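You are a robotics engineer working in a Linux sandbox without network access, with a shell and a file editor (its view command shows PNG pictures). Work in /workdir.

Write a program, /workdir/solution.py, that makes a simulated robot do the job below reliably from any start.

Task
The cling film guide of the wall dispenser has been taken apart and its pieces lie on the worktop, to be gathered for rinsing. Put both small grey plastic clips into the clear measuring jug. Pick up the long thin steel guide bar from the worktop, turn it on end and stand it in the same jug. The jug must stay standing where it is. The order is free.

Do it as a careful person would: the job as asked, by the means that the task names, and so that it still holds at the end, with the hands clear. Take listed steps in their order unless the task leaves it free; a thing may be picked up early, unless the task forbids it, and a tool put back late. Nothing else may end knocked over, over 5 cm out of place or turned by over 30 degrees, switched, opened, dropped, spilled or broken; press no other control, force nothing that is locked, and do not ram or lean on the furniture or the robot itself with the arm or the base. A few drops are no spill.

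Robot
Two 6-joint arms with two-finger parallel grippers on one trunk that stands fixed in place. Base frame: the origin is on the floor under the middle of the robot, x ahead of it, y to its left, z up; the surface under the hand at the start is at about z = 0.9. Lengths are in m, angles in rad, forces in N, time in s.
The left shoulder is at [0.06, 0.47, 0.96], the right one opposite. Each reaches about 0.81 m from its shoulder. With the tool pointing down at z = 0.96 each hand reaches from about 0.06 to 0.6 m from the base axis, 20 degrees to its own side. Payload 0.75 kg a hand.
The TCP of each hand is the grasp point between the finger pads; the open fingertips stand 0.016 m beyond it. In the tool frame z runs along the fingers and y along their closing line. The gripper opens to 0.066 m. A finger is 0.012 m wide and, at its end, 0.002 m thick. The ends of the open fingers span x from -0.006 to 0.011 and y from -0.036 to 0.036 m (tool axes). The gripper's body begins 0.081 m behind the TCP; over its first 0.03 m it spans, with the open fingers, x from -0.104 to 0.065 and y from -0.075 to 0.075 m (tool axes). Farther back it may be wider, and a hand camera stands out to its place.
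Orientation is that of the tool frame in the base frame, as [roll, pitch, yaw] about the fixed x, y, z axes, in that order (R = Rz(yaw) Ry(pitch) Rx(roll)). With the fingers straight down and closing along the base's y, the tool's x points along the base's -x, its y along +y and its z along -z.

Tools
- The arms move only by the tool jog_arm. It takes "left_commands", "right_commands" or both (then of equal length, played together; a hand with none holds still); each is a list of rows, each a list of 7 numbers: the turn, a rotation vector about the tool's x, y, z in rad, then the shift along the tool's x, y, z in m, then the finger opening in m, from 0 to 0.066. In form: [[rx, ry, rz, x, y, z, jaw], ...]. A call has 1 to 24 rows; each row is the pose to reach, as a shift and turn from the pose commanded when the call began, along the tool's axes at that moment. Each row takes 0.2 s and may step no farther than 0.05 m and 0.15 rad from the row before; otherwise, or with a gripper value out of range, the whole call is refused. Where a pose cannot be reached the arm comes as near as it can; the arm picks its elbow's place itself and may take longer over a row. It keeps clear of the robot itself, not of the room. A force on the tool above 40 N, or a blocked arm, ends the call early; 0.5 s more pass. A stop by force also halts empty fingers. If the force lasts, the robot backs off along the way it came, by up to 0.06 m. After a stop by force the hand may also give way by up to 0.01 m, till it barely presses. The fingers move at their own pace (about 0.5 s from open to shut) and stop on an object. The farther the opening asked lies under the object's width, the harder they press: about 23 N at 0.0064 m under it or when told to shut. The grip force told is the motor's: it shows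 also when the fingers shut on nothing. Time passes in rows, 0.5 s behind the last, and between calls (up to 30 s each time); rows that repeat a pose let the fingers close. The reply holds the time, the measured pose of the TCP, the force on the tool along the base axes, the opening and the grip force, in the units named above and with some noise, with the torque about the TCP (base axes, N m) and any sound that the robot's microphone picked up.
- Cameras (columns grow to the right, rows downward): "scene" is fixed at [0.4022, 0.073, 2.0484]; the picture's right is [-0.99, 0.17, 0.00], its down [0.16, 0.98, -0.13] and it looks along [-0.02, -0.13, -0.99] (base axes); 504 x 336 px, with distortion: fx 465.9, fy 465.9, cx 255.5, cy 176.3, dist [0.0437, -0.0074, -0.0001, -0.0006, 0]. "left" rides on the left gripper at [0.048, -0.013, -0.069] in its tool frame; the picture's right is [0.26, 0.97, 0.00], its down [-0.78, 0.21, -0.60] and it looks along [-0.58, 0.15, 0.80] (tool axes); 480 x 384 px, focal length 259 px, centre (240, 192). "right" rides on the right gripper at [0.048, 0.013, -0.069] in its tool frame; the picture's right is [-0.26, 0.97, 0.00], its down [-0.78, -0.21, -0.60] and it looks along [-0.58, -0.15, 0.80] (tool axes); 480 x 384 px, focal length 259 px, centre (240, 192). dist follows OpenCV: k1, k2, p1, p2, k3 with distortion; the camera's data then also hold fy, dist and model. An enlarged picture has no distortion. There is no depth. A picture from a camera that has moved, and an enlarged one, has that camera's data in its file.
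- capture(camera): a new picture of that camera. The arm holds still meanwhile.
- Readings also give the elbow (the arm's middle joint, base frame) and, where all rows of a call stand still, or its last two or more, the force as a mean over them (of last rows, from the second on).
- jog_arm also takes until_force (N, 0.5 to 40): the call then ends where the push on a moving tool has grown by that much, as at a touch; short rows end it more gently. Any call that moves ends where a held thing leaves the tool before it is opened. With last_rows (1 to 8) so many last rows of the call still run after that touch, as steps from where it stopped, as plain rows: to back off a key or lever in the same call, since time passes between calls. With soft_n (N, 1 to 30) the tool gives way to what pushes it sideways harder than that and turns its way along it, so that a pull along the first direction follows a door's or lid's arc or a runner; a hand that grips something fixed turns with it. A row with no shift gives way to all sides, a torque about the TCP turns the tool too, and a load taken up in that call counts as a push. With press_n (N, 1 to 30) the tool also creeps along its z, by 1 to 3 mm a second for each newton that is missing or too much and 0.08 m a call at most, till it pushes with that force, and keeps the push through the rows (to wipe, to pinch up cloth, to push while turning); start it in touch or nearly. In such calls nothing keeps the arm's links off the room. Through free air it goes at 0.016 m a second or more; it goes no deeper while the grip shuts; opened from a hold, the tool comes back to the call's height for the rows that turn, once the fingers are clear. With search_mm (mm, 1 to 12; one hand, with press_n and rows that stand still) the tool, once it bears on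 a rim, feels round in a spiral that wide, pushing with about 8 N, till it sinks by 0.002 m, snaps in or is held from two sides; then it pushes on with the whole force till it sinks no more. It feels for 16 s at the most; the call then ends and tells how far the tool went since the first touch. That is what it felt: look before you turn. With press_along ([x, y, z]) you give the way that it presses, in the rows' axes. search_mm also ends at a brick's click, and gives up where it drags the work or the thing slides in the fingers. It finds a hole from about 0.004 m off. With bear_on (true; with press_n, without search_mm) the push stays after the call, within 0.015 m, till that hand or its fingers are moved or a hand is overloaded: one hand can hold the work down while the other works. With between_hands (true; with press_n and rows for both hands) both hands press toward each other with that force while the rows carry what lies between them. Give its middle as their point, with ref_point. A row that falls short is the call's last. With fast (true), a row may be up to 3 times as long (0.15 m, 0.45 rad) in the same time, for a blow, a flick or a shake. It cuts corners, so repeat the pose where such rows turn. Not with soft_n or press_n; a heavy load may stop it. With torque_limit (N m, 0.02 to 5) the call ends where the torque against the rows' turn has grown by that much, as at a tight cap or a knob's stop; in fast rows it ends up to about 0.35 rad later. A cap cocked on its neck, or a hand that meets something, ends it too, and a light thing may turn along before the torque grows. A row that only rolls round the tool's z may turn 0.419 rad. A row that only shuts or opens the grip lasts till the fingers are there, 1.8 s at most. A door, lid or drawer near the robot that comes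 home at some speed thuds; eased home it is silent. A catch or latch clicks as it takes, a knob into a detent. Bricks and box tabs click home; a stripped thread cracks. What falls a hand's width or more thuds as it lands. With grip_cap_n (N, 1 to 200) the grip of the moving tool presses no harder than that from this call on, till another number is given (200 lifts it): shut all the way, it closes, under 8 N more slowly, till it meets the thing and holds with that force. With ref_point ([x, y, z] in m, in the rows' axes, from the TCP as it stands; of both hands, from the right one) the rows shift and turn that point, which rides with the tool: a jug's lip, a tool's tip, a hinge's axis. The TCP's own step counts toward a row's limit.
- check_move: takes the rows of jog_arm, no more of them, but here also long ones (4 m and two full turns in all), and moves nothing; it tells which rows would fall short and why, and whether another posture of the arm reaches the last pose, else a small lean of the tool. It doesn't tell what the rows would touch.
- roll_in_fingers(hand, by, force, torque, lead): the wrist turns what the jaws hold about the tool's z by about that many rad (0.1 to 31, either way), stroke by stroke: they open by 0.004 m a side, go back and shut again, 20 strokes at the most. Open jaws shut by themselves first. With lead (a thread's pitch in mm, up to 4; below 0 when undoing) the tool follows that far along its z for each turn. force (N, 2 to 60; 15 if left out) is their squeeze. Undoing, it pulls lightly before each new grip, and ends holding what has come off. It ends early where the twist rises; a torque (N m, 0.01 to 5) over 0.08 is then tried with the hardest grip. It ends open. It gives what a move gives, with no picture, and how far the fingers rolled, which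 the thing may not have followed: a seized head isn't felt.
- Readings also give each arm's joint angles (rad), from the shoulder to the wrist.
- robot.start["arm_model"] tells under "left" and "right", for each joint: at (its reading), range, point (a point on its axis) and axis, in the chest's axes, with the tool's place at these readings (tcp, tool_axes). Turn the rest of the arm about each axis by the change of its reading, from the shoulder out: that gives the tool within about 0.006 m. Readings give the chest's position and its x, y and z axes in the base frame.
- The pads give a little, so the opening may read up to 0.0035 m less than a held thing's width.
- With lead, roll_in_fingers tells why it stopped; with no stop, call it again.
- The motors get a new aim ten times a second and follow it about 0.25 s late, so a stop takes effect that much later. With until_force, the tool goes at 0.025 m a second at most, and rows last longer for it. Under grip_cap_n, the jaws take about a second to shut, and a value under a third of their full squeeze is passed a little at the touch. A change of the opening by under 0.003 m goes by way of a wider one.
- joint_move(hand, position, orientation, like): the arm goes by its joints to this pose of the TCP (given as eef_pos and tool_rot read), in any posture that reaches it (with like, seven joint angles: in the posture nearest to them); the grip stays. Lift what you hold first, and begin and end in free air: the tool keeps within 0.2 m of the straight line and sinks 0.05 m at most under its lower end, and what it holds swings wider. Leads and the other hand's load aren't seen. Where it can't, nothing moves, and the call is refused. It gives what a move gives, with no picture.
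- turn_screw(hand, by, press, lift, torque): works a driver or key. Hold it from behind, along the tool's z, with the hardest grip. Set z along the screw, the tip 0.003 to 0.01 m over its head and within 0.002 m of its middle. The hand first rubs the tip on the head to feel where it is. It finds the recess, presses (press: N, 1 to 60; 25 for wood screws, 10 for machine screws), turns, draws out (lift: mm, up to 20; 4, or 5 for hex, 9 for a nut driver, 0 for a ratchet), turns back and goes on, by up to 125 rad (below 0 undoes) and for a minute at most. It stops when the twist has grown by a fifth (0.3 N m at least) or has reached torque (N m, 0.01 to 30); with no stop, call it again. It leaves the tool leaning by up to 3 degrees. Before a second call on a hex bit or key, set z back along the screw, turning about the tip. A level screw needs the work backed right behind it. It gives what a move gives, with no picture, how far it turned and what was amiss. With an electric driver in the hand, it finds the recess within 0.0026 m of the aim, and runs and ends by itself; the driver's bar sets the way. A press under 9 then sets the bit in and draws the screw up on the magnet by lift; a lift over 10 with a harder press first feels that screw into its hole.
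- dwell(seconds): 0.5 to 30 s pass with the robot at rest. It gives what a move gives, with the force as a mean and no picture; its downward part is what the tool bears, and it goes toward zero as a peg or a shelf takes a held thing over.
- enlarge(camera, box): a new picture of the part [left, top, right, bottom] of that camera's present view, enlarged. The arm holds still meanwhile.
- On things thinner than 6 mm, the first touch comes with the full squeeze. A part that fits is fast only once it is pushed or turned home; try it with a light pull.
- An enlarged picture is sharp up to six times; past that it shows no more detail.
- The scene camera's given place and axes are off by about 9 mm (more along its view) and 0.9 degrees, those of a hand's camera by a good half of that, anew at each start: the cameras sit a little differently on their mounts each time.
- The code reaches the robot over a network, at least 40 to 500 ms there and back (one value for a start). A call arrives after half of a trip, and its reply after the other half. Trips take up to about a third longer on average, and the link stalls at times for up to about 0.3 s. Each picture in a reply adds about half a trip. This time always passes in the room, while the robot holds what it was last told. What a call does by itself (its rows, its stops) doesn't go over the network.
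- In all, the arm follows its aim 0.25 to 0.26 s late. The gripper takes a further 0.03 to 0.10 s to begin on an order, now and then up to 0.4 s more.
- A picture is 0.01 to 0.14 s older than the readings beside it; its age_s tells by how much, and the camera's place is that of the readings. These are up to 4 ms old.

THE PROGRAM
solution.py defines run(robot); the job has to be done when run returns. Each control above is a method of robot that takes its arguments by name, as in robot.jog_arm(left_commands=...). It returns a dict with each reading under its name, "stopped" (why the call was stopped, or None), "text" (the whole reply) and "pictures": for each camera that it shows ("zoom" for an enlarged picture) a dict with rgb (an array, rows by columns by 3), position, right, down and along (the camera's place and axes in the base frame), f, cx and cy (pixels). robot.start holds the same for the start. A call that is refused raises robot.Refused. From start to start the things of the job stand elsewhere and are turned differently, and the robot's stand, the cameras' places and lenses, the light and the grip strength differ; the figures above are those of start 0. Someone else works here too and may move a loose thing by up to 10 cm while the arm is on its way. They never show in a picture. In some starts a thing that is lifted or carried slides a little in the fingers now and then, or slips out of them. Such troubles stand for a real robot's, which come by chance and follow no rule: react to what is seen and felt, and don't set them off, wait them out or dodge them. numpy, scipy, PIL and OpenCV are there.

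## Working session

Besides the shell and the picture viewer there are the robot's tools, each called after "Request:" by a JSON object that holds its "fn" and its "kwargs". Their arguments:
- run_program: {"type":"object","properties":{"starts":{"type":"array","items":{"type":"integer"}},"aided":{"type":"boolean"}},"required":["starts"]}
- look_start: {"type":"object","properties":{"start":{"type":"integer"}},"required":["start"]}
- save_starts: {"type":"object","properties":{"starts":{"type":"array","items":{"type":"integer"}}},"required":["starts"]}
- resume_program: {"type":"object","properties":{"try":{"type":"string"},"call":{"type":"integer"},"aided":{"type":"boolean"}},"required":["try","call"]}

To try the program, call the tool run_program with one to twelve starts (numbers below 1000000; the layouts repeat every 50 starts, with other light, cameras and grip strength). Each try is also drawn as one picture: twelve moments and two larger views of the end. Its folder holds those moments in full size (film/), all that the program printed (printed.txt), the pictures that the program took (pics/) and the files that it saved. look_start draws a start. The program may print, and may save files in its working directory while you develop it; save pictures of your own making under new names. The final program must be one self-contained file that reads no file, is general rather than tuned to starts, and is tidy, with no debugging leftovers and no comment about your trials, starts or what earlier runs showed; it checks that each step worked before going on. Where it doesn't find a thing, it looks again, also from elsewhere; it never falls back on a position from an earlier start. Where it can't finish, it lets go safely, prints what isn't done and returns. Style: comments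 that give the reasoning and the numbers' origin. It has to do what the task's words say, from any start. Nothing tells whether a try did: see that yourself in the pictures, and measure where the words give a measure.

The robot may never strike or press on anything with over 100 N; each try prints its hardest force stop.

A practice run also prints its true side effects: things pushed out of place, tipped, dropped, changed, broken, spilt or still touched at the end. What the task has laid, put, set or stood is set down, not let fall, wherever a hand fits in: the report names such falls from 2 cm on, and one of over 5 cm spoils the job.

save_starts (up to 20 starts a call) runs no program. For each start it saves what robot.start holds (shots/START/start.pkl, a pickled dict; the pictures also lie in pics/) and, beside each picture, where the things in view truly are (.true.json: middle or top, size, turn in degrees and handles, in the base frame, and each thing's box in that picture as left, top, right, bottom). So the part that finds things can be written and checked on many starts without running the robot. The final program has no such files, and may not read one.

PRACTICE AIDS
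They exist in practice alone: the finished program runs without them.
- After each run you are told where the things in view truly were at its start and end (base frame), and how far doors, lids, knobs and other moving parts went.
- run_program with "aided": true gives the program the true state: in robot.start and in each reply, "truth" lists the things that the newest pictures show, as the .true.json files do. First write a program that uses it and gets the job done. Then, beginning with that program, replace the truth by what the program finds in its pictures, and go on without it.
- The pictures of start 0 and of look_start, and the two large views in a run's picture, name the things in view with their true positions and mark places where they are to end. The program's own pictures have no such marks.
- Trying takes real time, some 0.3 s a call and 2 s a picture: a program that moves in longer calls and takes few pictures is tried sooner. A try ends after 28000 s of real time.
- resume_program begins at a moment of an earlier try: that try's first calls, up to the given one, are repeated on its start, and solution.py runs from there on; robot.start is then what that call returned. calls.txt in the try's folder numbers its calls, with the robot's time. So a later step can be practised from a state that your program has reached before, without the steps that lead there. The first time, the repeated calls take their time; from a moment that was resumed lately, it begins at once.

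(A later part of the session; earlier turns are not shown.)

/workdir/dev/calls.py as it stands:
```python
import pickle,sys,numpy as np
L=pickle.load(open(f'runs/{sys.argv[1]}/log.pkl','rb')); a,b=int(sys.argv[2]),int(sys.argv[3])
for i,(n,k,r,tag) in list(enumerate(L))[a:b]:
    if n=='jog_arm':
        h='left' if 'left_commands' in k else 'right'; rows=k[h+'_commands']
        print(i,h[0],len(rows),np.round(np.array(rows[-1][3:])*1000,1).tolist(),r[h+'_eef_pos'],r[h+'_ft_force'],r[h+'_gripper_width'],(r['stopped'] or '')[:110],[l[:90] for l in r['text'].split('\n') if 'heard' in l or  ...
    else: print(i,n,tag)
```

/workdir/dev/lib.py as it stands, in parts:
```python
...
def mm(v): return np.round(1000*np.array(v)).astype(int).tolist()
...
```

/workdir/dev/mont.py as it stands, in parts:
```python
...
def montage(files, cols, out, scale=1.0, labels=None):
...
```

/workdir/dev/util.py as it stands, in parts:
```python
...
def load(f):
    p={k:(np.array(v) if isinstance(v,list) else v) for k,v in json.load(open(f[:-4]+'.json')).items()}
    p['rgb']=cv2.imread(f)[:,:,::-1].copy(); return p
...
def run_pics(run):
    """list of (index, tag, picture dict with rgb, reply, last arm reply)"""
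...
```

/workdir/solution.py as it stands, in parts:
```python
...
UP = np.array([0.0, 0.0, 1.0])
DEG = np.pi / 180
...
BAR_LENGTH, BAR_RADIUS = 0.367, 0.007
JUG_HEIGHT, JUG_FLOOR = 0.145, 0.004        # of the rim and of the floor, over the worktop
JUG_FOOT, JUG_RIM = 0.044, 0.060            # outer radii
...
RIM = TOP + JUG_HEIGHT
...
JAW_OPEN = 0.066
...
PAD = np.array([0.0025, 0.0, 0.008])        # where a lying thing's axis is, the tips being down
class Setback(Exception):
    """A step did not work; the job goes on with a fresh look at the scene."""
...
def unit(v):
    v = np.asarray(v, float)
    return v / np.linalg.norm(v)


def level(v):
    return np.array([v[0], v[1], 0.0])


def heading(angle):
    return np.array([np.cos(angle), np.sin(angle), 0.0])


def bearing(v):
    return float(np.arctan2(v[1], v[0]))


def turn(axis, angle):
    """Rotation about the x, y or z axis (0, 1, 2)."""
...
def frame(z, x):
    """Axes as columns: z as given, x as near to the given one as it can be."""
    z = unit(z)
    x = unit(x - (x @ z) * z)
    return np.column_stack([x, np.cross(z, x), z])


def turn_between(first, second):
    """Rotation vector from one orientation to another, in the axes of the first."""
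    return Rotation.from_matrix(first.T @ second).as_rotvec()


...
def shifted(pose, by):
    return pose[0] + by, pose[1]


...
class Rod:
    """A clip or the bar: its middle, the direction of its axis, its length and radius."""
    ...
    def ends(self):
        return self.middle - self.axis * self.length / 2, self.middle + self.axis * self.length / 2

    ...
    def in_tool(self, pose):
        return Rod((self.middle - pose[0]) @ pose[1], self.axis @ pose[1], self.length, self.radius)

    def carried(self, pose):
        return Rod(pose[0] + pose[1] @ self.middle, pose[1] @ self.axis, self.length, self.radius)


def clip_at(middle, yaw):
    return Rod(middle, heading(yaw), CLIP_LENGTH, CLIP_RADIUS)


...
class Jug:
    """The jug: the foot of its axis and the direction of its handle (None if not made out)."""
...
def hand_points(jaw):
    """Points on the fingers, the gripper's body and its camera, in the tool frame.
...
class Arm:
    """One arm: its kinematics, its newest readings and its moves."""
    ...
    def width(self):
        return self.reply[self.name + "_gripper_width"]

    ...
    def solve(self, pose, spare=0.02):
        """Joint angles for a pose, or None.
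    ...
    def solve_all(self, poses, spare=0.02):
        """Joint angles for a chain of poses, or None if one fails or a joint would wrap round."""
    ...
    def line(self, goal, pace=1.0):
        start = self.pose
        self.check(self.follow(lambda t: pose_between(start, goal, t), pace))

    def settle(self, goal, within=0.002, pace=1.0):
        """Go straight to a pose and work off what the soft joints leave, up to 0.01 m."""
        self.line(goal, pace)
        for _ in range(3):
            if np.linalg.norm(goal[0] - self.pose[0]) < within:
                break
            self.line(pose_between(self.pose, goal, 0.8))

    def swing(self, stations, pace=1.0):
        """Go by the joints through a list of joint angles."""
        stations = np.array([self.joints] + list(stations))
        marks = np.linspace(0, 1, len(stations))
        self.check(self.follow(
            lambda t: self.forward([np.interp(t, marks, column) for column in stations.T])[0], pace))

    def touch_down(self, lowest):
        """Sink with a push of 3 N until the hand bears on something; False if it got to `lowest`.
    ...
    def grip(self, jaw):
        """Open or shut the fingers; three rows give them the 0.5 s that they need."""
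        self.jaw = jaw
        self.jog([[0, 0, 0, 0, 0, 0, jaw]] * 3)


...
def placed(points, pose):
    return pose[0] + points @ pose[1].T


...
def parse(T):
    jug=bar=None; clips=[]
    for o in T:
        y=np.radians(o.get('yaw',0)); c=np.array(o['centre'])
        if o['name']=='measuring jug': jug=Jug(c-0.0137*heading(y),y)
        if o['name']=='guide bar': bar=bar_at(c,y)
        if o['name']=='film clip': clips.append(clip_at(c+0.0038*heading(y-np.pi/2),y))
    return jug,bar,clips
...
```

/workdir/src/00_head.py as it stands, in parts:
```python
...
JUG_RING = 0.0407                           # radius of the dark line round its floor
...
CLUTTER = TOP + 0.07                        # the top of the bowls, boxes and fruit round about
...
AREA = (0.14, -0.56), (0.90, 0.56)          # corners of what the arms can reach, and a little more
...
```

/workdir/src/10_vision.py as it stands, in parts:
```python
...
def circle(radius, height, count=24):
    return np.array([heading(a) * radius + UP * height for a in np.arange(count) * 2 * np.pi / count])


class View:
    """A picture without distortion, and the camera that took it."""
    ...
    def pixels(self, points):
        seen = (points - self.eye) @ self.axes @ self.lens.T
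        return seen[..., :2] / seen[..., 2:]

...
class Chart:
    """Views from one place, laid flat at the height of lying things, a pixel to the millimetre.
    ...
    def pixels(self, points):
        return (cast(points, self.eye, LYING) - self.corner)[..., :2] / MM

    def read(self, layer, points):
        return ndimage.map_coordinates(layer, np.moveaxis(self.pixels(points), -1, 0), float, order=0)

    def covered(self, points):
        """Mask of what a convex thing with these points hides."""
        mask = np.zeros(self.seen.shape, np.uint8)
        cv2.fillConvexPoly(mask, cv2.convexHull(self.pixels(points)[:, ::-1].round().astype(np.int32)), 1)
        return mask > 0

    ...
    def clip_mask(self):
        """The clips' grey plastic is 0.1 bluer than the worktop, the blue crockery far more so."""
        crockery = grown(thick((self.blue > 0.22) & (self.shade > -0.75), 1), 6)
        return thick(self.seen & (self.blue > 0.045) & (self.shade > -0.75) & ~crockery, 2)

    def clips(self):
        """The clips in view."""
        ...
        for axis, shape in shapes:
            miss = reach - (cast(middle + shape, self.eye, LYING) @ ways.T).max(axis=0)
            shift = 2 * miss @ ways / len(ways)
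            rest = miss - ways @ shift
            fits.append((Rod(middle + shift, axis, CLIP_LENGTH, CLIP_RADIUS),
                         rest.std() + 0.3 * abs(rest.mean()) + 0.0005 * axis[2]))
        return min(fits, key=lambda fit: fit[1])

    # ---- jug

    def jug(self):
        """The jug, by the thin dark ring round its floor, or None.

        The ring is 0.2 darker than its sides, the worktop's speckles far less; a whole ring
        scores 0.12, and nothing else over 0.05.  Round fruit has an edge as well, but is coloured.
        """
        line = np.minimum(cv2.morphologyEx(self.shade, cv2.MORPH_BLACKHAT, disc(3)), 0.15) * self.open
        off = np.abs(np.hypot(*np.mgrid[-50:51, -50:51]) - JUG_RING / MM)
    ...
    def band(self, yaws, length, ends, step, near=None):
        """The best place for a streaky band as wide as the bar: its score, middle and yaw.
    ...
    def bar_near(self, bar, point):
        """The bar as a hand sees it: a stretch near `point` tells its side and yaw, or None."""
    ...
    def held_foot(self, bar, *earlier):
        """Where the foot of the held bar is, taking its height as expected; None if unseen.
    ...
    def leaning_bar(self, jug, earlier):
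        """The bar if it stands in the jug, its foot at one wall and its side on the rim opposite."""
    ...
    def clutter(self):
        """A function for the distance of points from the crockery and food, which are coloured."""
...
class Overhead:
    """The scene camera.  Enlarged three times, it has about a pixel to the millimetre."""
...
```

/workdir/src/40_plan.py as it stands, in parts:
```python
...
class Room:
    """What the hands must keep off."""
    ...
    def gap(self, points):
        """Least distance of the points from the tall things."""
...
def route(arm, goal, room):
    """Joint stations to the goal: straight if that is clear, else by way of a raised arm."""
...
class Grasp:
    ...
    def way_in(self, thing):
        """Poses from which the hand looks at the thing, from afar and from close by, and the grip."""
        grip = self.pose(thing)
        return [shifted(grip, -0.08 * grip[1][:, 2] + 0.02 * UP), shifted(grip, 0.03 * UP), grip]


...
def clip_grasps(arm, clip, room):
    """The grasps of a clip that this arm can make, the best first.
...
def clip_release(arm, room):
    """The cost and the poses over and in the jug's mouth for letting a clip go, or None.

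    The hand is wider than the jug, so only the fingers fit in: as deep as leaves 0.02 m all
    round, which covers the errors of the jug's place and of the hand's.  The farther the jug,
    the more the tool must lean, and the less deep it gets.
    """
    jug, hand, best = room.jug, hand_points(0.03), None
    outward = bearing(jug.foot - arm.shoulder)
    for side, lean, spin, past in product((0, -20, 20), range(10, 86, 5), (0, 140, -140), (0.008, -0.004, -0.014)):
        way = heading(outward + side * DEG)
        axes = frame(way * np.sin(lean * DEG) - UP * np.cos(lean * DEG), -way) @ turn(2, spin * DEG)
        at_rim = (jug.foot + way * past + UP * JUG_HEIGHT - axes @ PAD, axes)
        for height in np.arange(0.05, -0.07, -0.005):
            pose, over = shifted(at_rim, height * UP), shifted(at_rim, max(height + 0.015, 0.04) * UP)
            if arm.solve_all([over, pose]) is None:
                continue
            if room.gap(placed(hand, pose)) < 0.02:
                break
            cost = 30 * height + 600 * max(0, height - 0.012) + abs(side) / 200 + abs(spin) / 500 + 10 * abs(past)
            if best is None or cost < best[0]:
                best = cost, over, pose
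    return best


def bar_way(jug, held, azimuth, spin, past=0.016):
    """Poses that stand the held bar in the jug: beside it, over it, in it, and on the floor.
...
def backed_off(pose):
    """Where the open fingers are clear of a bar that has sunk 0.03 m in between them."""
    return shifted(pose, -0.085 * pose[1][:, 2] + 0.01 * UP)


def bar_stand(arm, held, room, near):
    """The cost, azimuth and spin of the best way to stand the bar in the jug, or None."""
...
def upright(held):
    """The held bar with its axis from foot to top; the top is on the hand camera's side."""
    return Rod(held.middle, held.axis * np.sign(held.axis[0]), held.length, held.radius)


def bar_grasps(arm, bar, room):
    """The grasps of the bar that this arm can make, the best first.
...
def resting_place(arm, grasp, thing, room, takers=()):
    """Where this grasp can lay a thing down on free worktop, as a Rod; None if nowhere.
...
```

```bash
cd /workdir && python - <<'EOF'
s=open('src/40_plan.py').read()
s=s.replace("as deep as leaves 0.02 m all\n    round, which","as deep as leaves 0.017 m all\n    round, which").replace("pose)) < 0.02:\n                break","pose)) < 0.017:\n                break")
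s=s.replace("(0.008, -0.004, -0.014))","(0.01, -0.002, -0.014))").replace("600 * max(0, height - 0.012)","400 * max(0, height - 0.015)")
open('src/40_plan.py','w').write(s)
EOF
cat > src/50_job.py <<'EOF'


# ---------------------------------------------------------------- the job

class Job:
    """Looks, picks the next step, does it, and looks again."""

    ROUNDS = 16                             # three steps are needed; the rest is for setbacks
    TRIES = 4                               # for a thing at one place

    def __init__(self, robot):
        self.robot, self.overhead, self.room = robot, Overhead(robot), Room()
        self.arms = [Arm(robot, "left"), Arm(robot, "right")]
        self.clips, self.bar = [], None     # what lies on the worktop
        self.in_jug = 0                     # clips seen in the jug
        self.dropped_in = 0                 # clips let go there
        self.before_bar = None              # the last chart in which the bar still lay
        self.tried = []                     # (place, arm, grasp) of every try so far
        self.searches = 0

    def work(self):
        for _ in range(self.ROUNDS):
            try:
                self.survey()
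                if not self.step():
                    return
            except (Setback, self.robot.Refused) as trouble:
                print("setback:", trouble)
                self.recover()
        self.survey()

    def undone(self):
        """What is left of the job, by the newest survey."""
        left = [] if self.room.jug else ["the jug was not found"]
        if self.in_jug < 2:
            left.append("%d of the 2 clips seen in the jug" % self.in_jug)
        return left + ([] if self.room.standing else ["the bar is not seen standing in the jug"])

    # ---- looking

    def survey(self):
        """Find everything anew, with both arms out of the way."""
        room, chart = self.room, self.overhead.chart()
        room.eye, room.clutter, room.jug = chart.eye, chart.clutter(), chart.jug()
        self.clips, self.bar, room.standing = chart.clips(), chart.bar(), None
        if room.jug is None:
            self.search(lambda: room.jug is not None)
        if room.jug is not None:
            if self.before_bar is not None:
                room.standing = chart.leaning_bar(room.jug, self.before_bar)
            if room.standing is None:
                self.before_bar, self.in_jug = chart, chart.clips_in(room.jug)
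            else:                           # it may hide a clip, and is not to be taken for a lying bar
                self.bar, self.in_jug = None, max(self.in_jug, chart.clips_in(room.jug))
        self.take_stock()

    def take_stock(self):
        room = self.room
        if room.jug is not None:
            self.clips = [clip for clip in self.clips
                          if np.linalg.norm(level(clip.middle - room.jug.foot)) > JUG_FOOT]
        room.lying = self.clips + ([self.bar] if self.bar else [])
        room.front = min([room.front] + [thing.middle[0] for thing in room.lying])

    def search(self, found):
        """Look over the worktop with the hands' cameras, until `found` says that it is enough."""
        self.searches += 1
        for arm in self.arms:
            for ahead, lean in ((0.2, 0), (0.36, 10), (0.46, 28)):
                if found():
                    break
                place = np.array([ahead, 0.45 * arm.shoulder[1], RIM + 0.11])
                goal = arm.solve((place, frame(turn(1, -lean * DEG) @ -UP, -heading(0))))
                if goal is None:
                    continue
                arm.swing(route(arm, goal, self.room))
                chart = arm.chart(*AREA)
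                self.room.jug = self.room.jug or chart.jug()
                self.bar = self.bar or (None if self.room.standing else chart.bar())
                # From this far off, the hand's camera errs by up to 0.04 m.
                self.clips += [clip for clip in chart.clips() if all(
                    np.linalg.norm(clip.middle - known.middle) > 0.04 for known in self.clips)]
                self.take_stock()
            self.go_home(arm)

    def sight(self, arm, thing, within):
        """The thing as the hand's camera now sees it; it must be about where it was."""
        near = thing.middle + thing.axis * arm.grasp.offset
        chart = arm.chart(near - 0.14, near + 0.14)
        if thing.length == BAR_LENGTH:
            seen = chart.bar_near(thing, near)
        else:
            seen = min(chart.clips(), key=lambda clip: np.linalg.norm(clip.middle - near), default=None)
        if seen is None or np.linalg.norm(seen.middle + thing.axis * arm.grasp.offset - near) > within:
            raise Setback("the %s hand does not find the thing where it lay" % arm.name)
        if max(seen.axis[2], thing.axis[2]) > 0.5:          # on end, it has no direction
            return Rod(seen.middle, thing.axis, seen.length, seen.radius)
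        if abs(seen.axis @ thing.axis) < np.cos(30 * DEG):
            raise Setback("the thing under the %s hand has been turned" % arm.name)
        return Rod(seen.middle, seen.axis * np.sign(seen.axis @ thing.axis), seen.length, seen.radius)

    def jug_moved(self, also=()):
        """Look at the jug again, and note its new place if it has one.  Also returns the chart."""
        jug = self.room.jug
        ring = jug.foot + circle(JUG_RING, 0.0)
        chart = self.overhead.chart(np.vstack([ring, *also]))
        seen = chart.jug()
        if seen is None:
            if chart.read(chart.open, ring).mean() > 0.6:   # else the hand hides it
                raise Setback("the jug is no longer where it stood")
            return False, chart
        if np.linalg.norm(seen.foot - jug.foot) < 0.006:
            return False, chart
        self.room.jug = seen
        return True, chart

    # ---- choosing

    def step(self):
        """Do the next thing; False if there is nothing more that can be done."""
        if self.room.jug is None:
            return False
        if min(self.in_jug, self.dropped_in) < 2:
            if self.in_jug < 2 and not self.clips and self.searches < 2:
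                self.search(lambda: bool(self.clips))
            if self.fetch_clip():
                return True
        if self.room.standing is None:
            if self.bar is None:
                self.search(lambda: self.bar is not None)
            return self.bar is not None and self.fetch_bar()
        return False

    def reluctance(self, thing, arm, grasp):
        """Extra cost for what has been tried on a thing at this place before: try another way."""
        tries = [(a, g) for place, a, g in self.tried if np.linalg.norm(place - thing.middle) < 0.015]
        if len(tries) >= self.TRIES:
            return np.inf
        return sum(2 + 2 * (a is arm and abs(np.sin(g.yaw - grasp.yaw)) < 0.5) for a, g in tries)

    def fetch_clip(self):
        """Bring a clip to the jug, or to the other arm if that gets much lower into the jug."""
        releases = {arm: clip_release(arm, self.room) for arm in self.arms}
        able = sorted((arm for arm in self.arms if releases[arm]), key=lambda arm: releases[arm][0])
        options = []
        for clip, arm in product(self.clips, self.arms):
            for grasp in clip_grasps(arm, clip, self.room):
                cost = grasp.cost + self.reluctance(clip, arm, grasp)
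                if arm in able:
                    options.append((cost + releases[arm][0], clip, arm, grasp, False))
                if able and arm is not able[0]:
                    options.append((cost + releases[able[0]][0] + 7, clip, arm, grasp, True))
        options = sorted((option for option in options if option[0] < np.inf), key=lambda option: option[0])
        for _, clip, arm, grasp, relay in options[:20]:
            place = resting_place(arm, grasp, clip, self.room, able[:1]) if relay else None
            if relay and place is None:
                continue
            self.take(arm, grasp, clip)
            self.lay_down(arm, place) if relay else self.put_in_jug(arm)
            self.go_home(arm)
            return True
        return False

    def fetch_bar(self):
        """Stand the bar in the jug; if no grasp allows that, lay it where both arms reach it."""
        bar, room, options = self.bar, self.room, []
        grasps = [(arm, grasp) for arm in self.arms for grasp in bar_grasps(arm, bar, room)[:12]
                  if self.reluctance(bar, arm, grasp) < np.inf]
        for arm, grasp in grasps:
            pose = grasp.pose(bar)
            plan = bar_stand(arm, upright(bar.in_tool(pose)), room, arm.solve(pose))
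            if plan:
                options.append((grasp.cost + plan[0] + self.reluctance(bar, arm, grasp), arm, grasp))
        if options:
            _, arm, grasp = min(options, key=lambda option: option[0])
            self.take(arm, grasp, bar)
            self.stand_in_jug(arm)
            self.go_home(arm)
            return True
        for arm, grasp in grasps:
            place = resting_place(arm, grasp, bar, room)
            if place is not None:
                self.take(arm, grasp, bar)
                self.lay_down(arm, place)
                self.go_home(arm)
                return True
        return False

    # ---- handling

    def take(self, arm, grasp, thing):
        """Pick a thing up.  It is looked at from afar, from close by and with the fingers down,
        since it may be moved at any time, and the arm's own errors change on the way."""
        self.tried.append((thing.middle, arm, grasp))
        arm.grasp, arm.jaw, known = grasp, grasp.jaw, thing
        arm.swing(route(arm, arm.solve(grasp.way_in(thing)[0]), self.room))
        thing = self.sight(arm, thing, 0.05)
        room_to_spare = (grasp.jaw - 2 * thing.radius) / 2 if abs(np.sin(grasp.yaw)) < 0.5 else 0.006
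        for _ in range(4):
            way = grasp.way_in(thing)
            if arm.solve_all(way, 0.004) is None:
                raise Setback("the thing lies just out of the %s arm's reach" % arm.name)
            arm.settle(way[1])
            thing = self.sight(arm, thing, 0.03)
            if not self.lined_up(arm, thing, 0.5 * room_to_spare):
                continue
            arm.touch_down(grasp.pose(thing)[0][2] - 0.015)
            thing = self.sight(arm, thing, 0.03)
            if self.lined_up(arm, thing, 0.7 * room_to_spare):
                break
            arm.line(shifted(arm.pose, 0.02 * UP))
        else:
            raise Setback("the %s hand could not line up with the thing" % arm.name)
        if thing.length == BAR_LENGTH:
            self.check_bar_ends(known)
        arm.line(shifted(arm.pose, 0.0015 * UP))            # the tips are not to scrape
        arm.grip(0.0)
        if arm.width < 0.005:
            raise Setback("the %s hand closed on nothing" % arm.name)
        arm.load = thing.in_tool(grasp.pose(thing))
        self.room.lying.remove(known)
        arm.line(grasp.way_in(thing)[0], 0.5)

    @staticmethod
    def lined_up(arm, thing, across):
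        """Whether the thing is between the fingers, and along the pads to half their width."""
        goal, (place, axes) = arm.grasp.pose(thing), arm.pose
        off = level(goal[0] - place) @ axes
        along = 0.02 if thing.length == BAR_LENGTH else 0.006
        return (abs(off[1]) < across and np.hypot(off[0], off[2]) < along
                and np.linalg.norm(turn_between(axes, goal[1])) < (4 if along > 0.01 else 12) * DEG)

    def check_bar_ends(self, bar):
        """The hand's camera can't tell if the bar was pushed along its own line; the scene camera can."""
        chart = self.overhead.chart(np.array(bar.ends()))
        score, middle, _ = chart.band(bearing(bar.axis) + np.array([-1.5, 0, 1.5]) * DEG, BAR_LENGTH, 2.0, 2)
        if score > 0.2 and abs((middle - bar.middle) @ bar.axis) > 0.02:
            raise Setback("the bar has been moved")

    def lay_down(self, arm, place):
        way = arm.grasp.way_in(place)
        arm.swing(route(arm, arm.solve(way[0]), self.room), 0.8)
        arm.settle(shifted(way[2], 0.018 * UP), 0.004, 0.6)
        if not arm.touch_down(way[2][0][2] - 0.02):
            raise Setback("the %s hand did not feel the worktop" % arm.name)
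        arm.load = None
        arm.grip(arm.grasp.jaw)
        arm.line(way[0], 0.6)

    def put_in_jug(self, arm):
        """Let the clip go in the jug's mouth, as low as the fingers get."""
        self.jug_moved()
        for _ in range(3):
            plan = clip_release(arm, self.room)
            if plan is None:
                break
            _, over, release = plan
            arm.swing(route(arm, arm.solve(over), self.room))
            arm.settle(over, 0.004)
            if self.jug_moved()[0]:
                continue
            arm.settle(release, 0.003, 0.4)
            if self.jug_moved()[0]:
                arm.line(over, 0.6)
                continue
            arm.load = None
            arm.grip(arm.width + 0.012)
            self.dropped_in += 1
            arm.line(over, 0.6)
            return
        raise Setback("the %s hand can't bring the clip to the jug" % arm.name)

    def stand_in_jug(self, arm):
        """Turn the bar on end over the jug, lower it until it bears on the floor, and let go."""
        room, arm.load = self.room, upright(arm.load)
        self.jug_moved()
        for _ in range(3):
            plan = bar_stand(arm, arm.load, room, arm.joints)
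            if plan is None:
                break
            way = bar_way(room.jug, arm.load, *plan[1:])
            arm.swing(route(arm, arm.solve(way[0]), room), 0.8)
            way = self.aim_bar(arm, *plan[1:])
            if way is None:
                continue
            arm.line(way[2], 0.6)
            arm.settle(way[3], 0.004, 0.5)
            arm.settle(shifted(way[4], 0.025 * UP), 0.004, 0.4)
            # The bar's foot may be some 0.02 m higher than reckoned, or come to rest on a clip.
            if not arm.touch_down(way[4][0][2] - 0.035):
                raise Setback("the bar did not meet the jug's floor")
            room.standing, arm.load = arm.load.carried(arm.pose), None
            arm.grip(0.018)                 # it first slides to its rest between the fingers
            arm.grip(0.045)
            arm.line(backed_off(arm.pose), 0.3)
            return
        raise Setback("the %s hand can't bring the bar to the jug" % arm.name)

    def aim_bar(self, arm, azimuth, spin):
        """Bring the bar's foot over the jug's middle; returns the way down, or None if the jug moved.

        A few degrees of error in the wrist, or a slip in the fingers, put the foot centimetres
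        off.  So it is looked at, with the same camera that saw the jug, and the bar in the hand is
        from then on reckoned as it was seen.  Unseen, the foot is kept nearer the jug's middle.
        """
        mouth = self.room.jug.foot + circle(0.05, JUG_HEIGHT + 0.04)
        moved, aside = self.jug_moved([mouth])
        past = 0.004
        for _ in range(3):
            way = bar_way(self.room.jug, arm.load, azimuth, spin)
            if moved or arm.solve_all(way, 0.004) is None:
                return None
            arm.settle(way[1], 0.004, 0.6)
            moved, chart = self.jug_moved([mouth])
            bar = arm.load.carried(arm.pose)
            foot = None if moved else chart.held_foot(bar, self.before_bar, aside)
            if foot is None:
                break
            # Two thirds of the error are put down to a turn about the grip, one to a shift.
            off, past = foot - bar.ends()[0], 0.016
            axis = unit(placed(PAD, arm.pose) + off / 3 - foot)
            arm.load = Rod(foot + axis * BAR_LENGTH / 2, axis, BAR_LENGTH, BAR_RADIUS).in_tool(arm.pose)
            if np.linalg.norm(off) < 0.012:
                break
        way = bar_way(self.room.jug, arm.load, azimuth, spin, past)
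        return None if moved or arm.solve_all(way, 0.004) is None else way

    def go_home(self, arm):
        if np.abs(arm.joints - arm.home).max() > 0.1:
            arm.swing(route(arm, arm.home, self.room))
        if arm.jaw != JAW_OPEN:
            arm.grip(JAW_OPEN)

    def recover(self):
        """After a setback: lay down what a hand holds, back out and take the arms out of the way."""
        for arm in self.arms:
            for move in (self.back_out, self.unload, self.go_home):
                try:
                    move(arm)
                except (Setback, self.robot.Refused) as trouble:
                    print("setback:", trouble)

    def back_out(self, arm):
        if np.abs(arm.joints - arm.home).max() < 0.1:
            return
        if arm.load is None:
            if arm.jaw < 0.025:
                arm.grip(0.03)
            if arm.pose[0][2] < CLUTTER or self.room.gap(placed(hand_points(arm.jaw), arm.pose)) < 0.03 \
                    or arm.grasp and arm.grasp.offset:
                arm.line(backed_off(arm.pose), 0.4)
            return
        points = arm.load.carried(arm.pose).points()
        over_jug = np.linalg.norm((points - self.room.jug.foot)[:, :2], axis=1).min() < JUG_RIM
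        rise = (RIM + 0.04 if over_jug else CLUTTER + 0.02) - points[:, 2].min()
        if rise > 0:
            arm.line(shifted(arm.pose, rise * UP), 0.5)

    def unload(self, arm):
        if arm.load is not None:
            place = resting_place(arm, arm.grasp, arm.load, self.room)
            if place is None:
                raise Setback("no free place for what the %s hand holds" % arm.name)
            self.lay_down(arm, place)


def run(robot):
    job = Job(robot)
    try:
        job.work()
    except (Setback, robot.Refused) as trouble:
        print("setback:", trouble)
        job.recover()
    left = job.undone()
    print("not done: " + "; ".join(left) if left else "done: both clips and the bar are in the jug")
EOF
python - <<'EOF'
s=open('/workdir/src/10_vision.py').read()
s=s.replace('''    # ---- jug
''','''    def clips_in(self, jug):
        """How many clips lie in the jug, by the area that they cover; one may lie on the other."""
        area = (self.clip_mask() & self.covered(jug.foot + circle(JUG_FOOT, 0.01))).sum()
        return int(area > 120) + int(area > 620)

    # ---- jug
''')
open('/workdir/src/10_vision.py','w').write(s)
EOF
cat > dev/harness.py <<'EOF'


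# ================= development harness =================
import pickle, traceback, time as _time
class Log:
    def __init__(s,robot):
        s.r=robot; s.start=robot.start; s.Refused=robot.Refused; s.log=[('start',{},s.strip(robot.start),'')]; s.tag=''; s.truth=list(robot.start.get('truth') or [])
    def strip(s,r):
        d=dict(r); d['pictures']={c:{k:v for k,v in p.items() if k!='rgb'} for c,p in r.get('pictures',{}).items()}; return d
    def __getattr__(s,n):
        f=getattr(s.r,n)
        def g(**k):
            r=f(**k); s.log.append((n,k,s.strip(r),s.tag))
            if r.get('pictures') and (n=='capture' or k['box'][:2]==[0,0] and k['box'][2]>400): s.truth=r.get('truth') or []
            if r['stopped']: note('  STOP',r['stopped'])
            for l in r['text'].split('\n'):
                if 'heard' in l or 'out of reach' in l: note('  !',l[:100])
            return r
        return g
NOTES=[]; STATE=[]; LOG=None
def note(*a): NOTES.append('%3d '%len(LOG.log)+' '.join(str(x) for x in a))
def _mm(v): return np.round(1000*np.array(v)).astype(int).tolist()
def _parse(T):
    jug=bar=None; clips=[]
    for o in T:
        y=np.radians(o.get('yaw',0)); c=np.array(o['centre']); t=np.radians(o.get('tilt') or 0)
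        if o['name']=='measuring jug': jug=Jug(c-0.0137*heading(y),[y])
        if o['name']=='guide bar': bar=Rod(c,heading(y)*abs(np.cos(t))+UP*abs(np.sin(t)),BAR_LENGTH,BAR_RADIUS)
        if o['name']=='film clip': clips.append(clip_at(c+0.0038*heading(y-np.pi/2),y))
    return jug,bar,clips
def _wrap(cls,name,after=None,tag=True,before=None):
    f=getattr(cls,name)
    def g(self,*a,**k):
        old=LOG.tag; n0=len(LOG.log)
        if tag: LOG.tag=name
        if before: before(self,*a)
        try: r=f(self,*a,**k)
        except Setback as e:
            if tag: note(name,'SETBACK',e)
            if name=='sight': STATE.append(('sight',n0,len(LOG.log),dict(thing=vars(a[1]),offset=a[0].grasp.offset,mounts=list(a[0].mounts),pose=a[0].pose,seen=None)))
            raise
        finally: LOG.tag=old
        if after: after(self,r,n0,*a)
        return r
    setattr(cls,name,g)
def _survey(j,r,n0):
    tj,tb,tc=_parse(LOG.truth); R=j.room; STATE.append(('survey',n0,len(LOG.log),{}))
    note('SURVEY jug',R.jug and _mm(R.jug.foot)[:2],R.jug and tj and _mm(R.jug.foot-tj.foot)[:2],'bar',j.bar and _mm(j.bar.middle)[:2],j.bar and tb and _mm(j.bar.middle-tb.middle)[:2],'clips',[_mm(c.middle)[:2] for c in j.clips],'true',[_mm(c.middle) for c in tc],'in',j.in_jug,'standing',R.standing is not None)
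def _sight(j,r,n0,arm,thing,w):
    STATE.append(('sight',n0,len(LOG.log),dict(thing=vars(thing),offset=arm.grasp.offset,mounts=list(arm.mounts),pose=arm.pose,seen=vars(r))))
    g=arm.grasp.pose(r); note('  sight shift',_mm(r.middle-thing.middle)[:2],'off(tool)',_mm(level(g[0]-arm.pose[0])@arm.pose[1])[:2],'h',_mm(arm.pose[0]-g[0])[2],'ang %.0f'%np.degrees(np.linalg.norm(turn_between(arm.pose[1],g[1]))))
def _foot(ch,r,n0,bar,*e):
    STATE.append(('foot',n0,len(LOG.log),dict(bar=vars(bar),foot=r))); tj,tb,_=_parse(LOG.truth); s=''
    if tb and tj:
        u=max((tb.axis,tb.axis*[-1,-1,1]),key=lambda u:u@bar.axis); tf=tb.middle-u*BAR_LENGTH/2; jf=JOB.room.jug.foot
        s='true off %s'%_mm(tf-tj.foot-(bar.ends()[0]-jf))
    note('  foot seen off',None if r is None else _mm(r-bar.ends()[0])[:2],s)
def _touch(arm,r,n0,lowest):
    note('  touch',r,'over lowest',_mm(arm.pose[0][2]-lowest))
    if arm.load is not None and arm.load.length>0.1 and LOG.start.get('truth'):
        LOG.enlarge(camera='scene',box=[0,0,504,336]); tj,tb,_=_parse(LOG.truth); bar=arm.load.carried(arm.pose)
        if tb and tj:
            u=max((tb.axis,tb.axis*[-1,-1,1]),key=lambda u:u@bar.axis); tf=tb.middle-u*BAR_LENGTH/2-tj.foot; sd=unit(level(u)); rim=tf+u*(0.145-tf[2])/u[2]
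            note('  AT FLOOR foot(side,lat,z)',_mm([tf@sd,tf@np.cross(UP,sd),tf[2]]),'rim r',_mm(np.linalg.norm(rim[:2])),'lean %.0f'%np.degrees(np.arccos(u[2])))
def _over(j,r,n0,*a):
    STATE.append(('jug',n0,len(LOG.log),dict(foot=j.room.jug.foot)))
    if r[0]: note('  JUG MOVED',_mm(j.room.jug.foot))
    if EXTRA and not a:
        for arm in j.arms:
            if arm.load is not None and np.linalg.norm(level(arm.pose[0]-j.room.jug.foot))<0.04:
                LOG.tag='handjug'; n0=len(LOG.log); LOG.capture(camera=arm.name); STATE.append(('handjug',n0,n0+1,dict(mounts=list(arm.mounts),pose=arm.pose,foot=j.room.jug.foot)))
EXTRA=True
_wrap(Job,'survey',_survey); _wrap(Job,'sight',_sight); _wrap(Chart,'held_foot',_foot,False); _wrap(Arm,'touch_down',_touch,False); _wrap(Job,'jug_moved',_over)
_wrap(Job,'take',lambda j,r,n,a,g,t:note('  width',a.width),before=lambda j,a,g,t:note('TAKE','bar' if t.length>0.1 else 'clip',a.name,_mm(t.middle)[:2],np.round(np.degrees([g.yaw,g.pitch,g.roll])),g.offset,round(g.jaw,3),'cost %.1f'%g.cost))
for _n in('lay_down','put_in_jug','stand_in_jug','search','recover'): _wrap(Job,_n,before=lambda j,*a,_n=_n:note(_n.upper()))
_wrap(Job,'check_bar_ends',lambda j,r,n0,b:STATE.append(('ends',n0,len(LOG.log),dict(bar=vars(b)))))
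_init=Job.__init__
def _newinit(self,robot):
    global JOB; JOB=self; _init(self,robot)
Job.__init__=_newinit
_run=run
def run(robot):
    global LOG
    LOG=Log(robot); del NOTES[:]; del STATE[:]
    try: _run(LOG)
    except Exception: note(traceback.format_exc()); raise
    finally:
        pickle.dump(LOG.log,open('log.pkl','wb')); pickle.dump(STATE,open('state.pkl','wb')); open('notes.txt','w').write('\n'.join(NOTES)+'\n')
EOF
cat > dev/build.sh <<'EOF'
#!/bin/bash
cd /workdir; cat src/[0-9]*.py > dev/clean.py
if [ "$1" = final ]; then cp dev/clean.py solution.py; else cat dev/clean.py dev/harness.py > solution.py; fi
python -c "import ast;ast.parse(open('solution.py').read())" && wc -l solution.py
EOF
chmod +x dev/build.sh; dev/build.sh; python -m pyflakes dev/clean.py 2>/dev/null | head
```

```text
1416 solution.py
```

Request:
{"fn": "run_program", "kwargs": {"starts": [1,4], "aided": true}}

```text
start 1: the program ran to its end; ended at 127 s after 112 calls; force stops 0; side effects: none; picture: runs/011_start1/film.png
truly, at the start (base frame, m): film clip middle [0.311, 0.051, 0.907], turned 33.0 degrees; measuring jug middle [0.5, -0.174, 0.972], turned -34.0 degrees; film clip middle [0.289, -0.215, 0.907], turned 165.0 degrees; guide bar middle [0.453, -0.015, 0.907], turned 3.0 degrees; lid middle [0.59, 0.4, 0.959], turned -84.0 degrees; film clip's sprung half middle [0.291, -0.206, 0.908], turned to -6.0 degrees (shut -6.0, open 28.0); food box middle [0.59, 0.4, 0.93], turned -84.0 degrees; cherry tomato middle [0.594, -0.391, 0.922], turned -10.0 degrees; cereal bowl middle [0.61, -0.4, 0.934], turned -90.0 degrees; cherry tomato middle [0.61, -0.418, 0.922], turned -90.0 degrees; cherry tomato middle [0.626, -0.391, 0.922],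 turned -50.0 degrees; tomato middle [0.63, -0.61, 0.931], turned -90.0 degrees; side plate middle [0.62, -0.62, 0.91], turned -70.0 degrees; sponge middle [0.62, 0.66, 0.916]; top left kitchen unit drawer middle [0.521, 0.395, 0.777], slid to 0.0 (shut 0.0, open 0.575)
truly, at the end (base frame, m): film clip middle [0.51, -0.194, 0.912], turned 3.0 degrees; measuring jug middle [0.508, -0.186, 0.972], turned -30.0 degrees; film clip middle [0.495, -0.166, 0.91], turned 21.0 degrees; guide bar middle [0.453, -0.015, 0.907], turned 3.0 degrees; lid middle [0.59, 0.4, 0.959], turned -84.0 degrees; cherry tomato middle [0.594, -0.391, 0.922], turned -10.0 degrees; food box middle [0.59, 0.4, 0.93], turned -84.0 degrees; cereal bowl middle [0.61, -0.4, 0.934], turned -90.0 degrees; cherry tomato middle [0.61, -0.418, 0.922], turned -90.0 degrees; cherry tomato middle [0.626, -0.391, 0.922], turned -50.0 degrees; tomato middle [0.63, -0.61, 0.931], turned -90.0 degrees; film clip's sprung half middle [0.51, -0.186, 0.908], turned to -6.0 degrees (shut -6.0, open 28.0); side plate middle [0.62, -0.62, 0.91], turned -70.0 degrees; film clip's sprung half middle [0.491, -0.157, 0.912], turned to -6.0 degrees (shut -6.0, open 28.0); sponge middle [0.62, 0.66, 0.916]; top left kitchen unit drawer middle [0.521, 0.395, 0.777], slid to 0.0 (shut 0.0, open 0.575)
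truly, parts that move: film clip's sprung half turns from -6 (shut) to 28 (open) degrees: -6 at the start, -6 to -6 on the way, -6 at the end; top left kitchen unit drawer slides from 0 (shut) to 575 (open) mm: 0 at the start, 0 to 0 on the way, 0 at the end; film clip's sprung half turns from -6 (shut) to 28 (open) degrees: -6 at the start, -6 to -6 on the way, -6 at the end; film clip's sprung half turns from -6 (shut) to 28 (open) degrees: -6 at the start, -6.1 to -6 on the way, -6.1 at the end; top right kitchen unit drawer slides from 0 (shut) to 575 (open) mm: 0 at the start, 0 to 0 on the way, 0 at the end; second right kitchen unit drawer slides from 0 (shut) to 575 (open) mm: 0 at the start, 0 to 0 on the way, 0 at the end; film clip's sprung half turns from -6 (shut) to 28 (open) degrees: -6.1 at the start, -6.1 to -6.1 on the way, -6.1 at the end; film clip's sprung half turns from -6 (shut) to 28 (open) degrees: -6.1 at the start, -6.1 to -6.1 on the way, -6.1 at the end
done: both clips and the bar are in the jug

start 4: the program ran to its end; ended at 233 s after 173 calls; force stops 0; side effects: none; picture: runs/011_start4/film.png
truly, at the start (base frame, m): film clip middle [0.236, 0.082, 0.907], turned -102.0 degrees; measuring jug middle [0.541, 0.041, 0.972], turned -83.0 degrees; film clip middle [0.238, 0.032, 0.907], turned -74.0 degrees; guide bar middle [0.375, -0.103, 0.907], turned 72.0 degrees; lid middle [0.59, 0.5, 0.959], turned -84.0 degrees; food box middle [0.59, 0.5, 0.93], turned -84.0 degrees; bread roll middle [0.59, 0.32, 0.923]; tomato middle [0.63, -0.51, 0.931], turned -90.0 degrees; side plate middle [0.62, -0.52, 0.91], turned -70.0 degrees; cherry tomato middle [0.594, -0.291, 0.922], turned -10.0 degrees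; cherry tomato middle [0.61, -0.318, 0.922], turned -90.0 degrees; cereal bowl middle [0.61, -0.3, 0.934], turned -90.0 degrees; cherry tomato middle [0.626, -0.291, 0.922], turned -50.0 degrees
truly, at the end (base frame, m): film clip middle [0.525, 0.03, 0.91], turned 1.0 degrees; measuring jug middle [0.541, 0.042, 0.972], turned -83.0 degrees; film clip middle [0.52, 0.082, 0.91], turned -76.0 degrees; guide bar middle [0.483, 0.046, 1.059], turned 17.0 degrees; lid middle [0.59, 0.5, 0.959], turned -84.0 degrees; food box middle [0.59, 0.5, 0.93], turned -84.0 degrees; bread roll middle [0.59, 0.32, 0.923]; tomato middle [0.63, -0.51, 0.931], turned -90.0 degrees; side plate middle [0.62, -0.52, 0.91], turned -70.0 degrees; cherry tomato middle [0.594, -0.291, 0.922], turned -10.0 degrees; cherry tomato middle [0.61, -0.318, 0.922], turned -90.0 degrees; cereal bowl middle [0.61, -0.3, 0.934], turned -90.0 degrees; cherry tomato middle [0.626, -0.291, 0.922], turned -50.0 degrees
truly, parts that move: film clip's sprung half turns from -6 (shut) to 28 (open) degrees: -6 at the start, -6 to -6 on the way, -6 at the end; film clip's sprung half turns from -6 (shut) to 28 (open) degrees: -6 at the start, -6 to -6 on the way, -6 at the end; top right kitchen unit drawer slides from 0 (shut) to 575 (open) mm: 0 at the start, 0 to 0 on the way, 0 at the end; second right kitchen unit drawer slides from 0 (shut) to 575 (open) mm: 0 at the start, 0 to 0 on the way, 0 at the end; film clip's sprung half turns from -6 (shut) to 28 (open) degrees: -6.1 at the start, -6.1 to -6.1 on the way, -6.1 at the end; film clip's sprung half turns from -6 (shut) to 28 (open) degrees: -6.1 at the start, -6.1 to -6.1 on the way, -6.1 at the end; film clip's sprung half turns from -6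 (shut) to 28 (open) degrees: -6.1 at the start, -6.1 to -6.1 on the way, -6.1 at the end; film clip's sprung half turns from -6 (shut) to 28 (open) degrees: -6.1 at the start, -6.1 to -6.1 on the way, -6.1 at the end
setback: the right hand does not find the thing where it lay
not done: 1 of the 2 clips seen in the jug
```

```bash
cd /workdir && cat runs/011_start1/notes.txt runs/011_start4/notes.txt; wc -l src/*
```

```text
 10 SURVEY jug [496, -157] [8, 10] bar [466, -6] [14, 9] clips [[295, -201], [321, 61]] true [[313, 48, 907], [290, -211, 907]] in 0 standing False
 10 TAKE clip right [295, -201] [0. 0. 0.] 0.0 0.038 cost 0.1
 12   sight shift [7, -8] off(tool) [-7, -6] h 104 ang 1
 14   sight shift [-7, 2] off(tool) [6, 0] h 30 ang 0
 18   touch True over lowest 15
 19   sight shift [-2, 0] off(tool) [8, 1] h 0 ang 3
 23   sight shift [4, 0] off(tool) [-3, 1] h 32 ang 0
 29   touch True over lowest 16
 30   sight shift [-4, 1] off(tool) [2, -3] h 1 ang 2
 33   width 0.0154
 33 PUT_IN_JUG
 51   ! heard: thud
 63 SURVEY jug [496, -157] [8, 10] bar [466, -6] [14, 9] clips [[321, 61]] true [[313, 48, 907], [489, -159, 910]] in 1 standing False
 63 TAKE clip right [321, 61] [180.  24.   0.] 0.0 0.038 cost 1.1
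 65   sight shift [3, 4] off(tool) [-36, 5] h 91 ang 3
 68   sight shift [-8, -2] off(tool) [7, 1] h 30 ang 0
 73   sight shift [1, 1] off(tool) [-1, 0] h 30 ang 3
 76   touch True over lowest 24
 77   sight shift [-1, 2] off(tool) [1, 0] h 9 ang 4
 80   width 0.0153
 80 PUT_IN_JUG
 88   JUG MOVED [503, -170, 900]
101   ! heard: thud
113 SURVEY jug [503, -170] [7, 9] bar None None clips [] true [[510, -198, 912], [496, -170, 910]] in 2 standing True
  8 SURVEY jug [530, 63] [-10, 9] bar [365, -98] [-10, 5] clips [[221, 91], [223, 39]] true [[232, 83, 907], [234, 31, 907]] in 0 standing False
  8 TAKE clip left [223, 39] [0. 0. 0.] 0.0 0.038 cost 0.0
 10   sight shift [11, -9] off(tool) [-16, 5] h 96 ang 7
 15   sight shift [0, -1] off(tool) [-1, -1] h 27 ang 6
 18   touch True over lowest 16
 19   sight shift [0, 0] off(tool) [-1, -2] h 1 ang 0
 22   width 0.0154
 22 PUT_IN_JUG
 37   ! heard: thud
 47 SURVEY jug [530, 62] [-10, 8] bar [365, -98] [-10, 5] clips [[221, 91]] true [[232, 83, 907], [523, 74, 912]] in 1 standing False
 47 TAKE clip left [221, 91] [0. 0. 0.] 0.0 0.038 cost 0.1
 49   sight shift [11, -9] off(tool) [-9, 17] h 100 ang 1
 52   sight shift [0, -1] off(tool) [-1, -1] h 30 ang 0
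 56   touch True over lowest 15
 57   sight shift [0, 0] off(tool) [-1, -2] h 0 ang 0
 60   width 0.0153
 60 PUT_IN_JUG
 85 SURVEY jug [530, 63] [-10, 9] bar [365, -98] [-10, 5] clips [] true [[525, 26, 910], [516, 81, 910]] in 1 standing False
 85 SEARCH
 97 TAKE clip right [612, -408] [-18.  24.   0.] 0.0 0.038 cost 2.3
 99 sight SETBACK the right hand does not find the thing where it lay
 99 take SETBACK the right hand does not find the thing where it lay
 99 RECOVER
108 SURVEY jug [530, 63] [-10, 9] bar [365, -98] [-10, 5] clips [] true [[525, 26, 910], [516, 81, 910]] in 1 standing False
108 SEARCH
122 TAKE bar right [365, -98] [180.  25.   0.] -0.03 0.038 cost 0.1
124   sight shift [12, -5] off(tool) [-34, -12] h 99 ang 5
129   sight shift [-1, 0] off(tool) [-1, 3] h 27 ang 3
133   touch True over lowest 21
134   sight shift [4, -2] off(tool) [3, -1] h 6 ang 1
140   width 0.0124
140 STAND_IN_JUG
149   foot seen off [0, -6] true off [-4, -5, 4]
160   touch True over lowest 28
161   AT FLOOR foot(side,lat,z) [-13, -10, 5] rim r 47 lean 23
174 SURVEY jug [530, 63] [-10, 8] bar None None clips [] true [[525, 26, 910], [516, 81, 910]] in 1 standing True
  153 src/00_head.py
  358 src/10_vision.py
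  202 src/20_arm.py
  240 src/40_plan.py
  375 src/50_job.py
 1328 total
```

View /workdir/runs/011_start1/film.png

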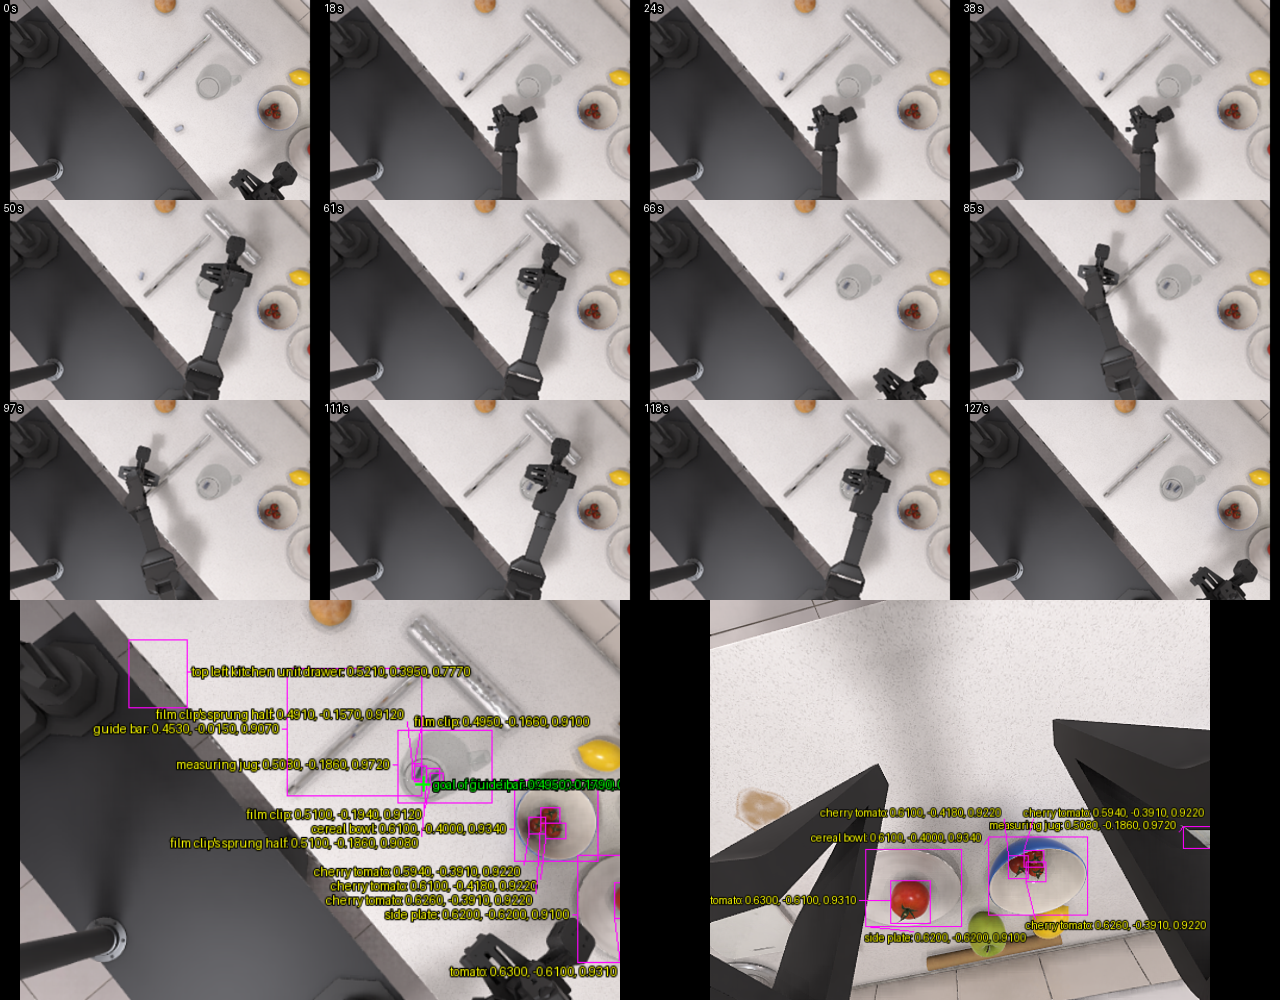

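```bash
cd /workdir && python dev/calls.py 011_start1 78 92 | cut -c1-150; cat > dev/t4.py <<'EOF'
exec(open('dev/lib.py').read())
run='011_start1'; L,P=run_pics(run)
for i,t,p,r,l in P:
    if 78<i<92:
        j=parse(r['truth'])[0]
        if j: print(i,mm(j.foot),end='; ')
print()
jug=parse(P[0][3]['truth'])[0]; mine=Jug([.496,-.157],jug.handles)
i=[k for k in range(80,88) if L[k][0]=='jog_arm' and len(L[k][1]['right_commands'])>4][0]
prev=[l for l in L[:i] if 'right_eef_pos' in l[2]][-1][2]
p0=np.array(prev['right_eef_pos']); R0=Rotation.from_euler('xyz',prev['right_tool_rot']).as_matrix(); H=hand_points(.02)
for row in L[i][1]['right_commands']:
    pose=(p0+R0@row[3:6],R0@Rotation.from_rotvec(row[:3]).as_matrix()); X=placed(H,pose); g=jug.gap(X)
    print(mm(pose[0]),'gap true',mm(g.min()),'mine',mm(mine.gap(X).min()),mm(H[g.argmin()]))
EOF
python dev/t4.py
```

```text
78 r 3 [0.0, 0.0, 0.0, 0.0] [0.316, 0.0652, 0.9234] [3.2, 9.1, 7.4] 0.0153  
79 r 8 [-7.5, 4.2, -90.5, 0.0] [0.2878, 0.0461, 0.9832] [0.8, 2.6, -7.9] 0.0153  
80 enlarge jug_moved
81 enlarge jug_moved
82 enlarge jug_moved
83 r 11 [-93.7, -287.0, -70.8, 0.0] [0.495, -0.1593, 1.0878] [3.4, 2.9, -6.5] 0.0153  
84 r 1 [-0.8, 1.4, -5.1, 0.0] [0.4951, -0.1606, 1.0931] [7.8, 3.9, -2.6] 0.0153  
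85 enlarge jug_moved
86 enlarge jug_moved
87 enlarge jug_moved
88 capture handjug
89 r 1 [1.5, -12.1, 0.1, 0.0] [0.4988, -0.1691, 1.0959] [0.0, 1.5, -7.5] 0.0153  
90 r 1 [0.5, -3.2, 2.9, 0.0] [0.5022, -0.1717, 1.0934] [24.7, 18.2, 12.3] 0.0153  
91 enlarge jug_moved
80 [489, -167, 900]; 81 [489, -167, 900]; 82 [489, -167, 900]; 85 [496, -179, 900]; 86 [496, -179, 900]; 87 [496, -179, 900]; 88 [496, -179, 900]; 91 [496, -179, 900]; 
[299, 41, 987] gap true 142 mine 140 [-35, -75, -81]
[325, 25, 998] gap true 119 mine 116 [-35, -75, -81]
[350, 9, 1009] gap true 96 mine 95 [0, -75, -81]
[374, -10, 1019] gap true 77 mine 77 [0, -75, -81]
[397, -29, 1030] gap true 64 mine 62 [29, -43, -49]
[418, -51, 1042] gap true 41 mine 37 [25, -37, -36]
[438, -73, 1053] gap true 26 mine 18 [17, -24, -10]
[457, -97, 1064] gap true 4 mine 2 [8, -12, 16]
[473, -122, 1076] gap true 14 mine 15 [8, 12, 16]
[488, -148, 1088] gap true 39 mine 44 [-6, 12, 16]
[493, -159, 1093] gap true 49 mine 55 [-6, 12, 16]
```

```bash
cd /workdir && cat >> dev/lib.py <<'EOF'
def states(run):
    L,P=run_pics(run); S=pickle.load(open(f'/workdir/runs/{run}/state.pkl','rb'))
    return [(k,a,b,d,[x for x in P if a<=x[0]<b]) for k,a,b,d in S],L,P
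def scene_chart(pics):
    V=[View(p[2]) for p in pics if 'zoom' in p[2]['file']]
    return Chart(V,*AREA)
def featim(ch,b,mask=None):
    im=np.stack([128+ch.blue[b]*700,128+(ch.green[b]*1500 if mask is None else mask[b]*100),200+ch.shade[b]*200],-1).clip(0,255).astype('u1')
    return im[::-1,::-1].copy()
def box(ch,p,r):
    a,b=ch.pixels(p).astype(int); return slice(max(0,a-r),a+r),slice(max(0,b-r),b+r)
EOF
cat > dev/t5.py <<'EOF'
exec(open('dev/lib.py').read())
ims=[]
for run in('011_start1','011_start4'):
    S,L,P=states(run)
    for k,a,b,d,pics in S:
        if k=='handjug': ims.append(pics[0][2]['file'])
for run in('011_start1','011_start4'):
    S,L,P=states(run)
    for k,a,b,d,pics in [s for s in S if s[0]=='survey'][1:3]:
        ch=scene_chart(pics); j=ch.jug(); bx=box(ch,j.foot,64)
        ims.append(cv2.resize(featim(ch,bx,ch.clip_mask()),None,fx=3,fy=3)); print((ch.clip_mask()&ch.covered(j.foot+circle(JUG_FOOT,.01))).sum())
montage(ims,4,'dev/m.png',0.9)
EOF
python dev/t5.py
```

```text
448
882
239
497
```

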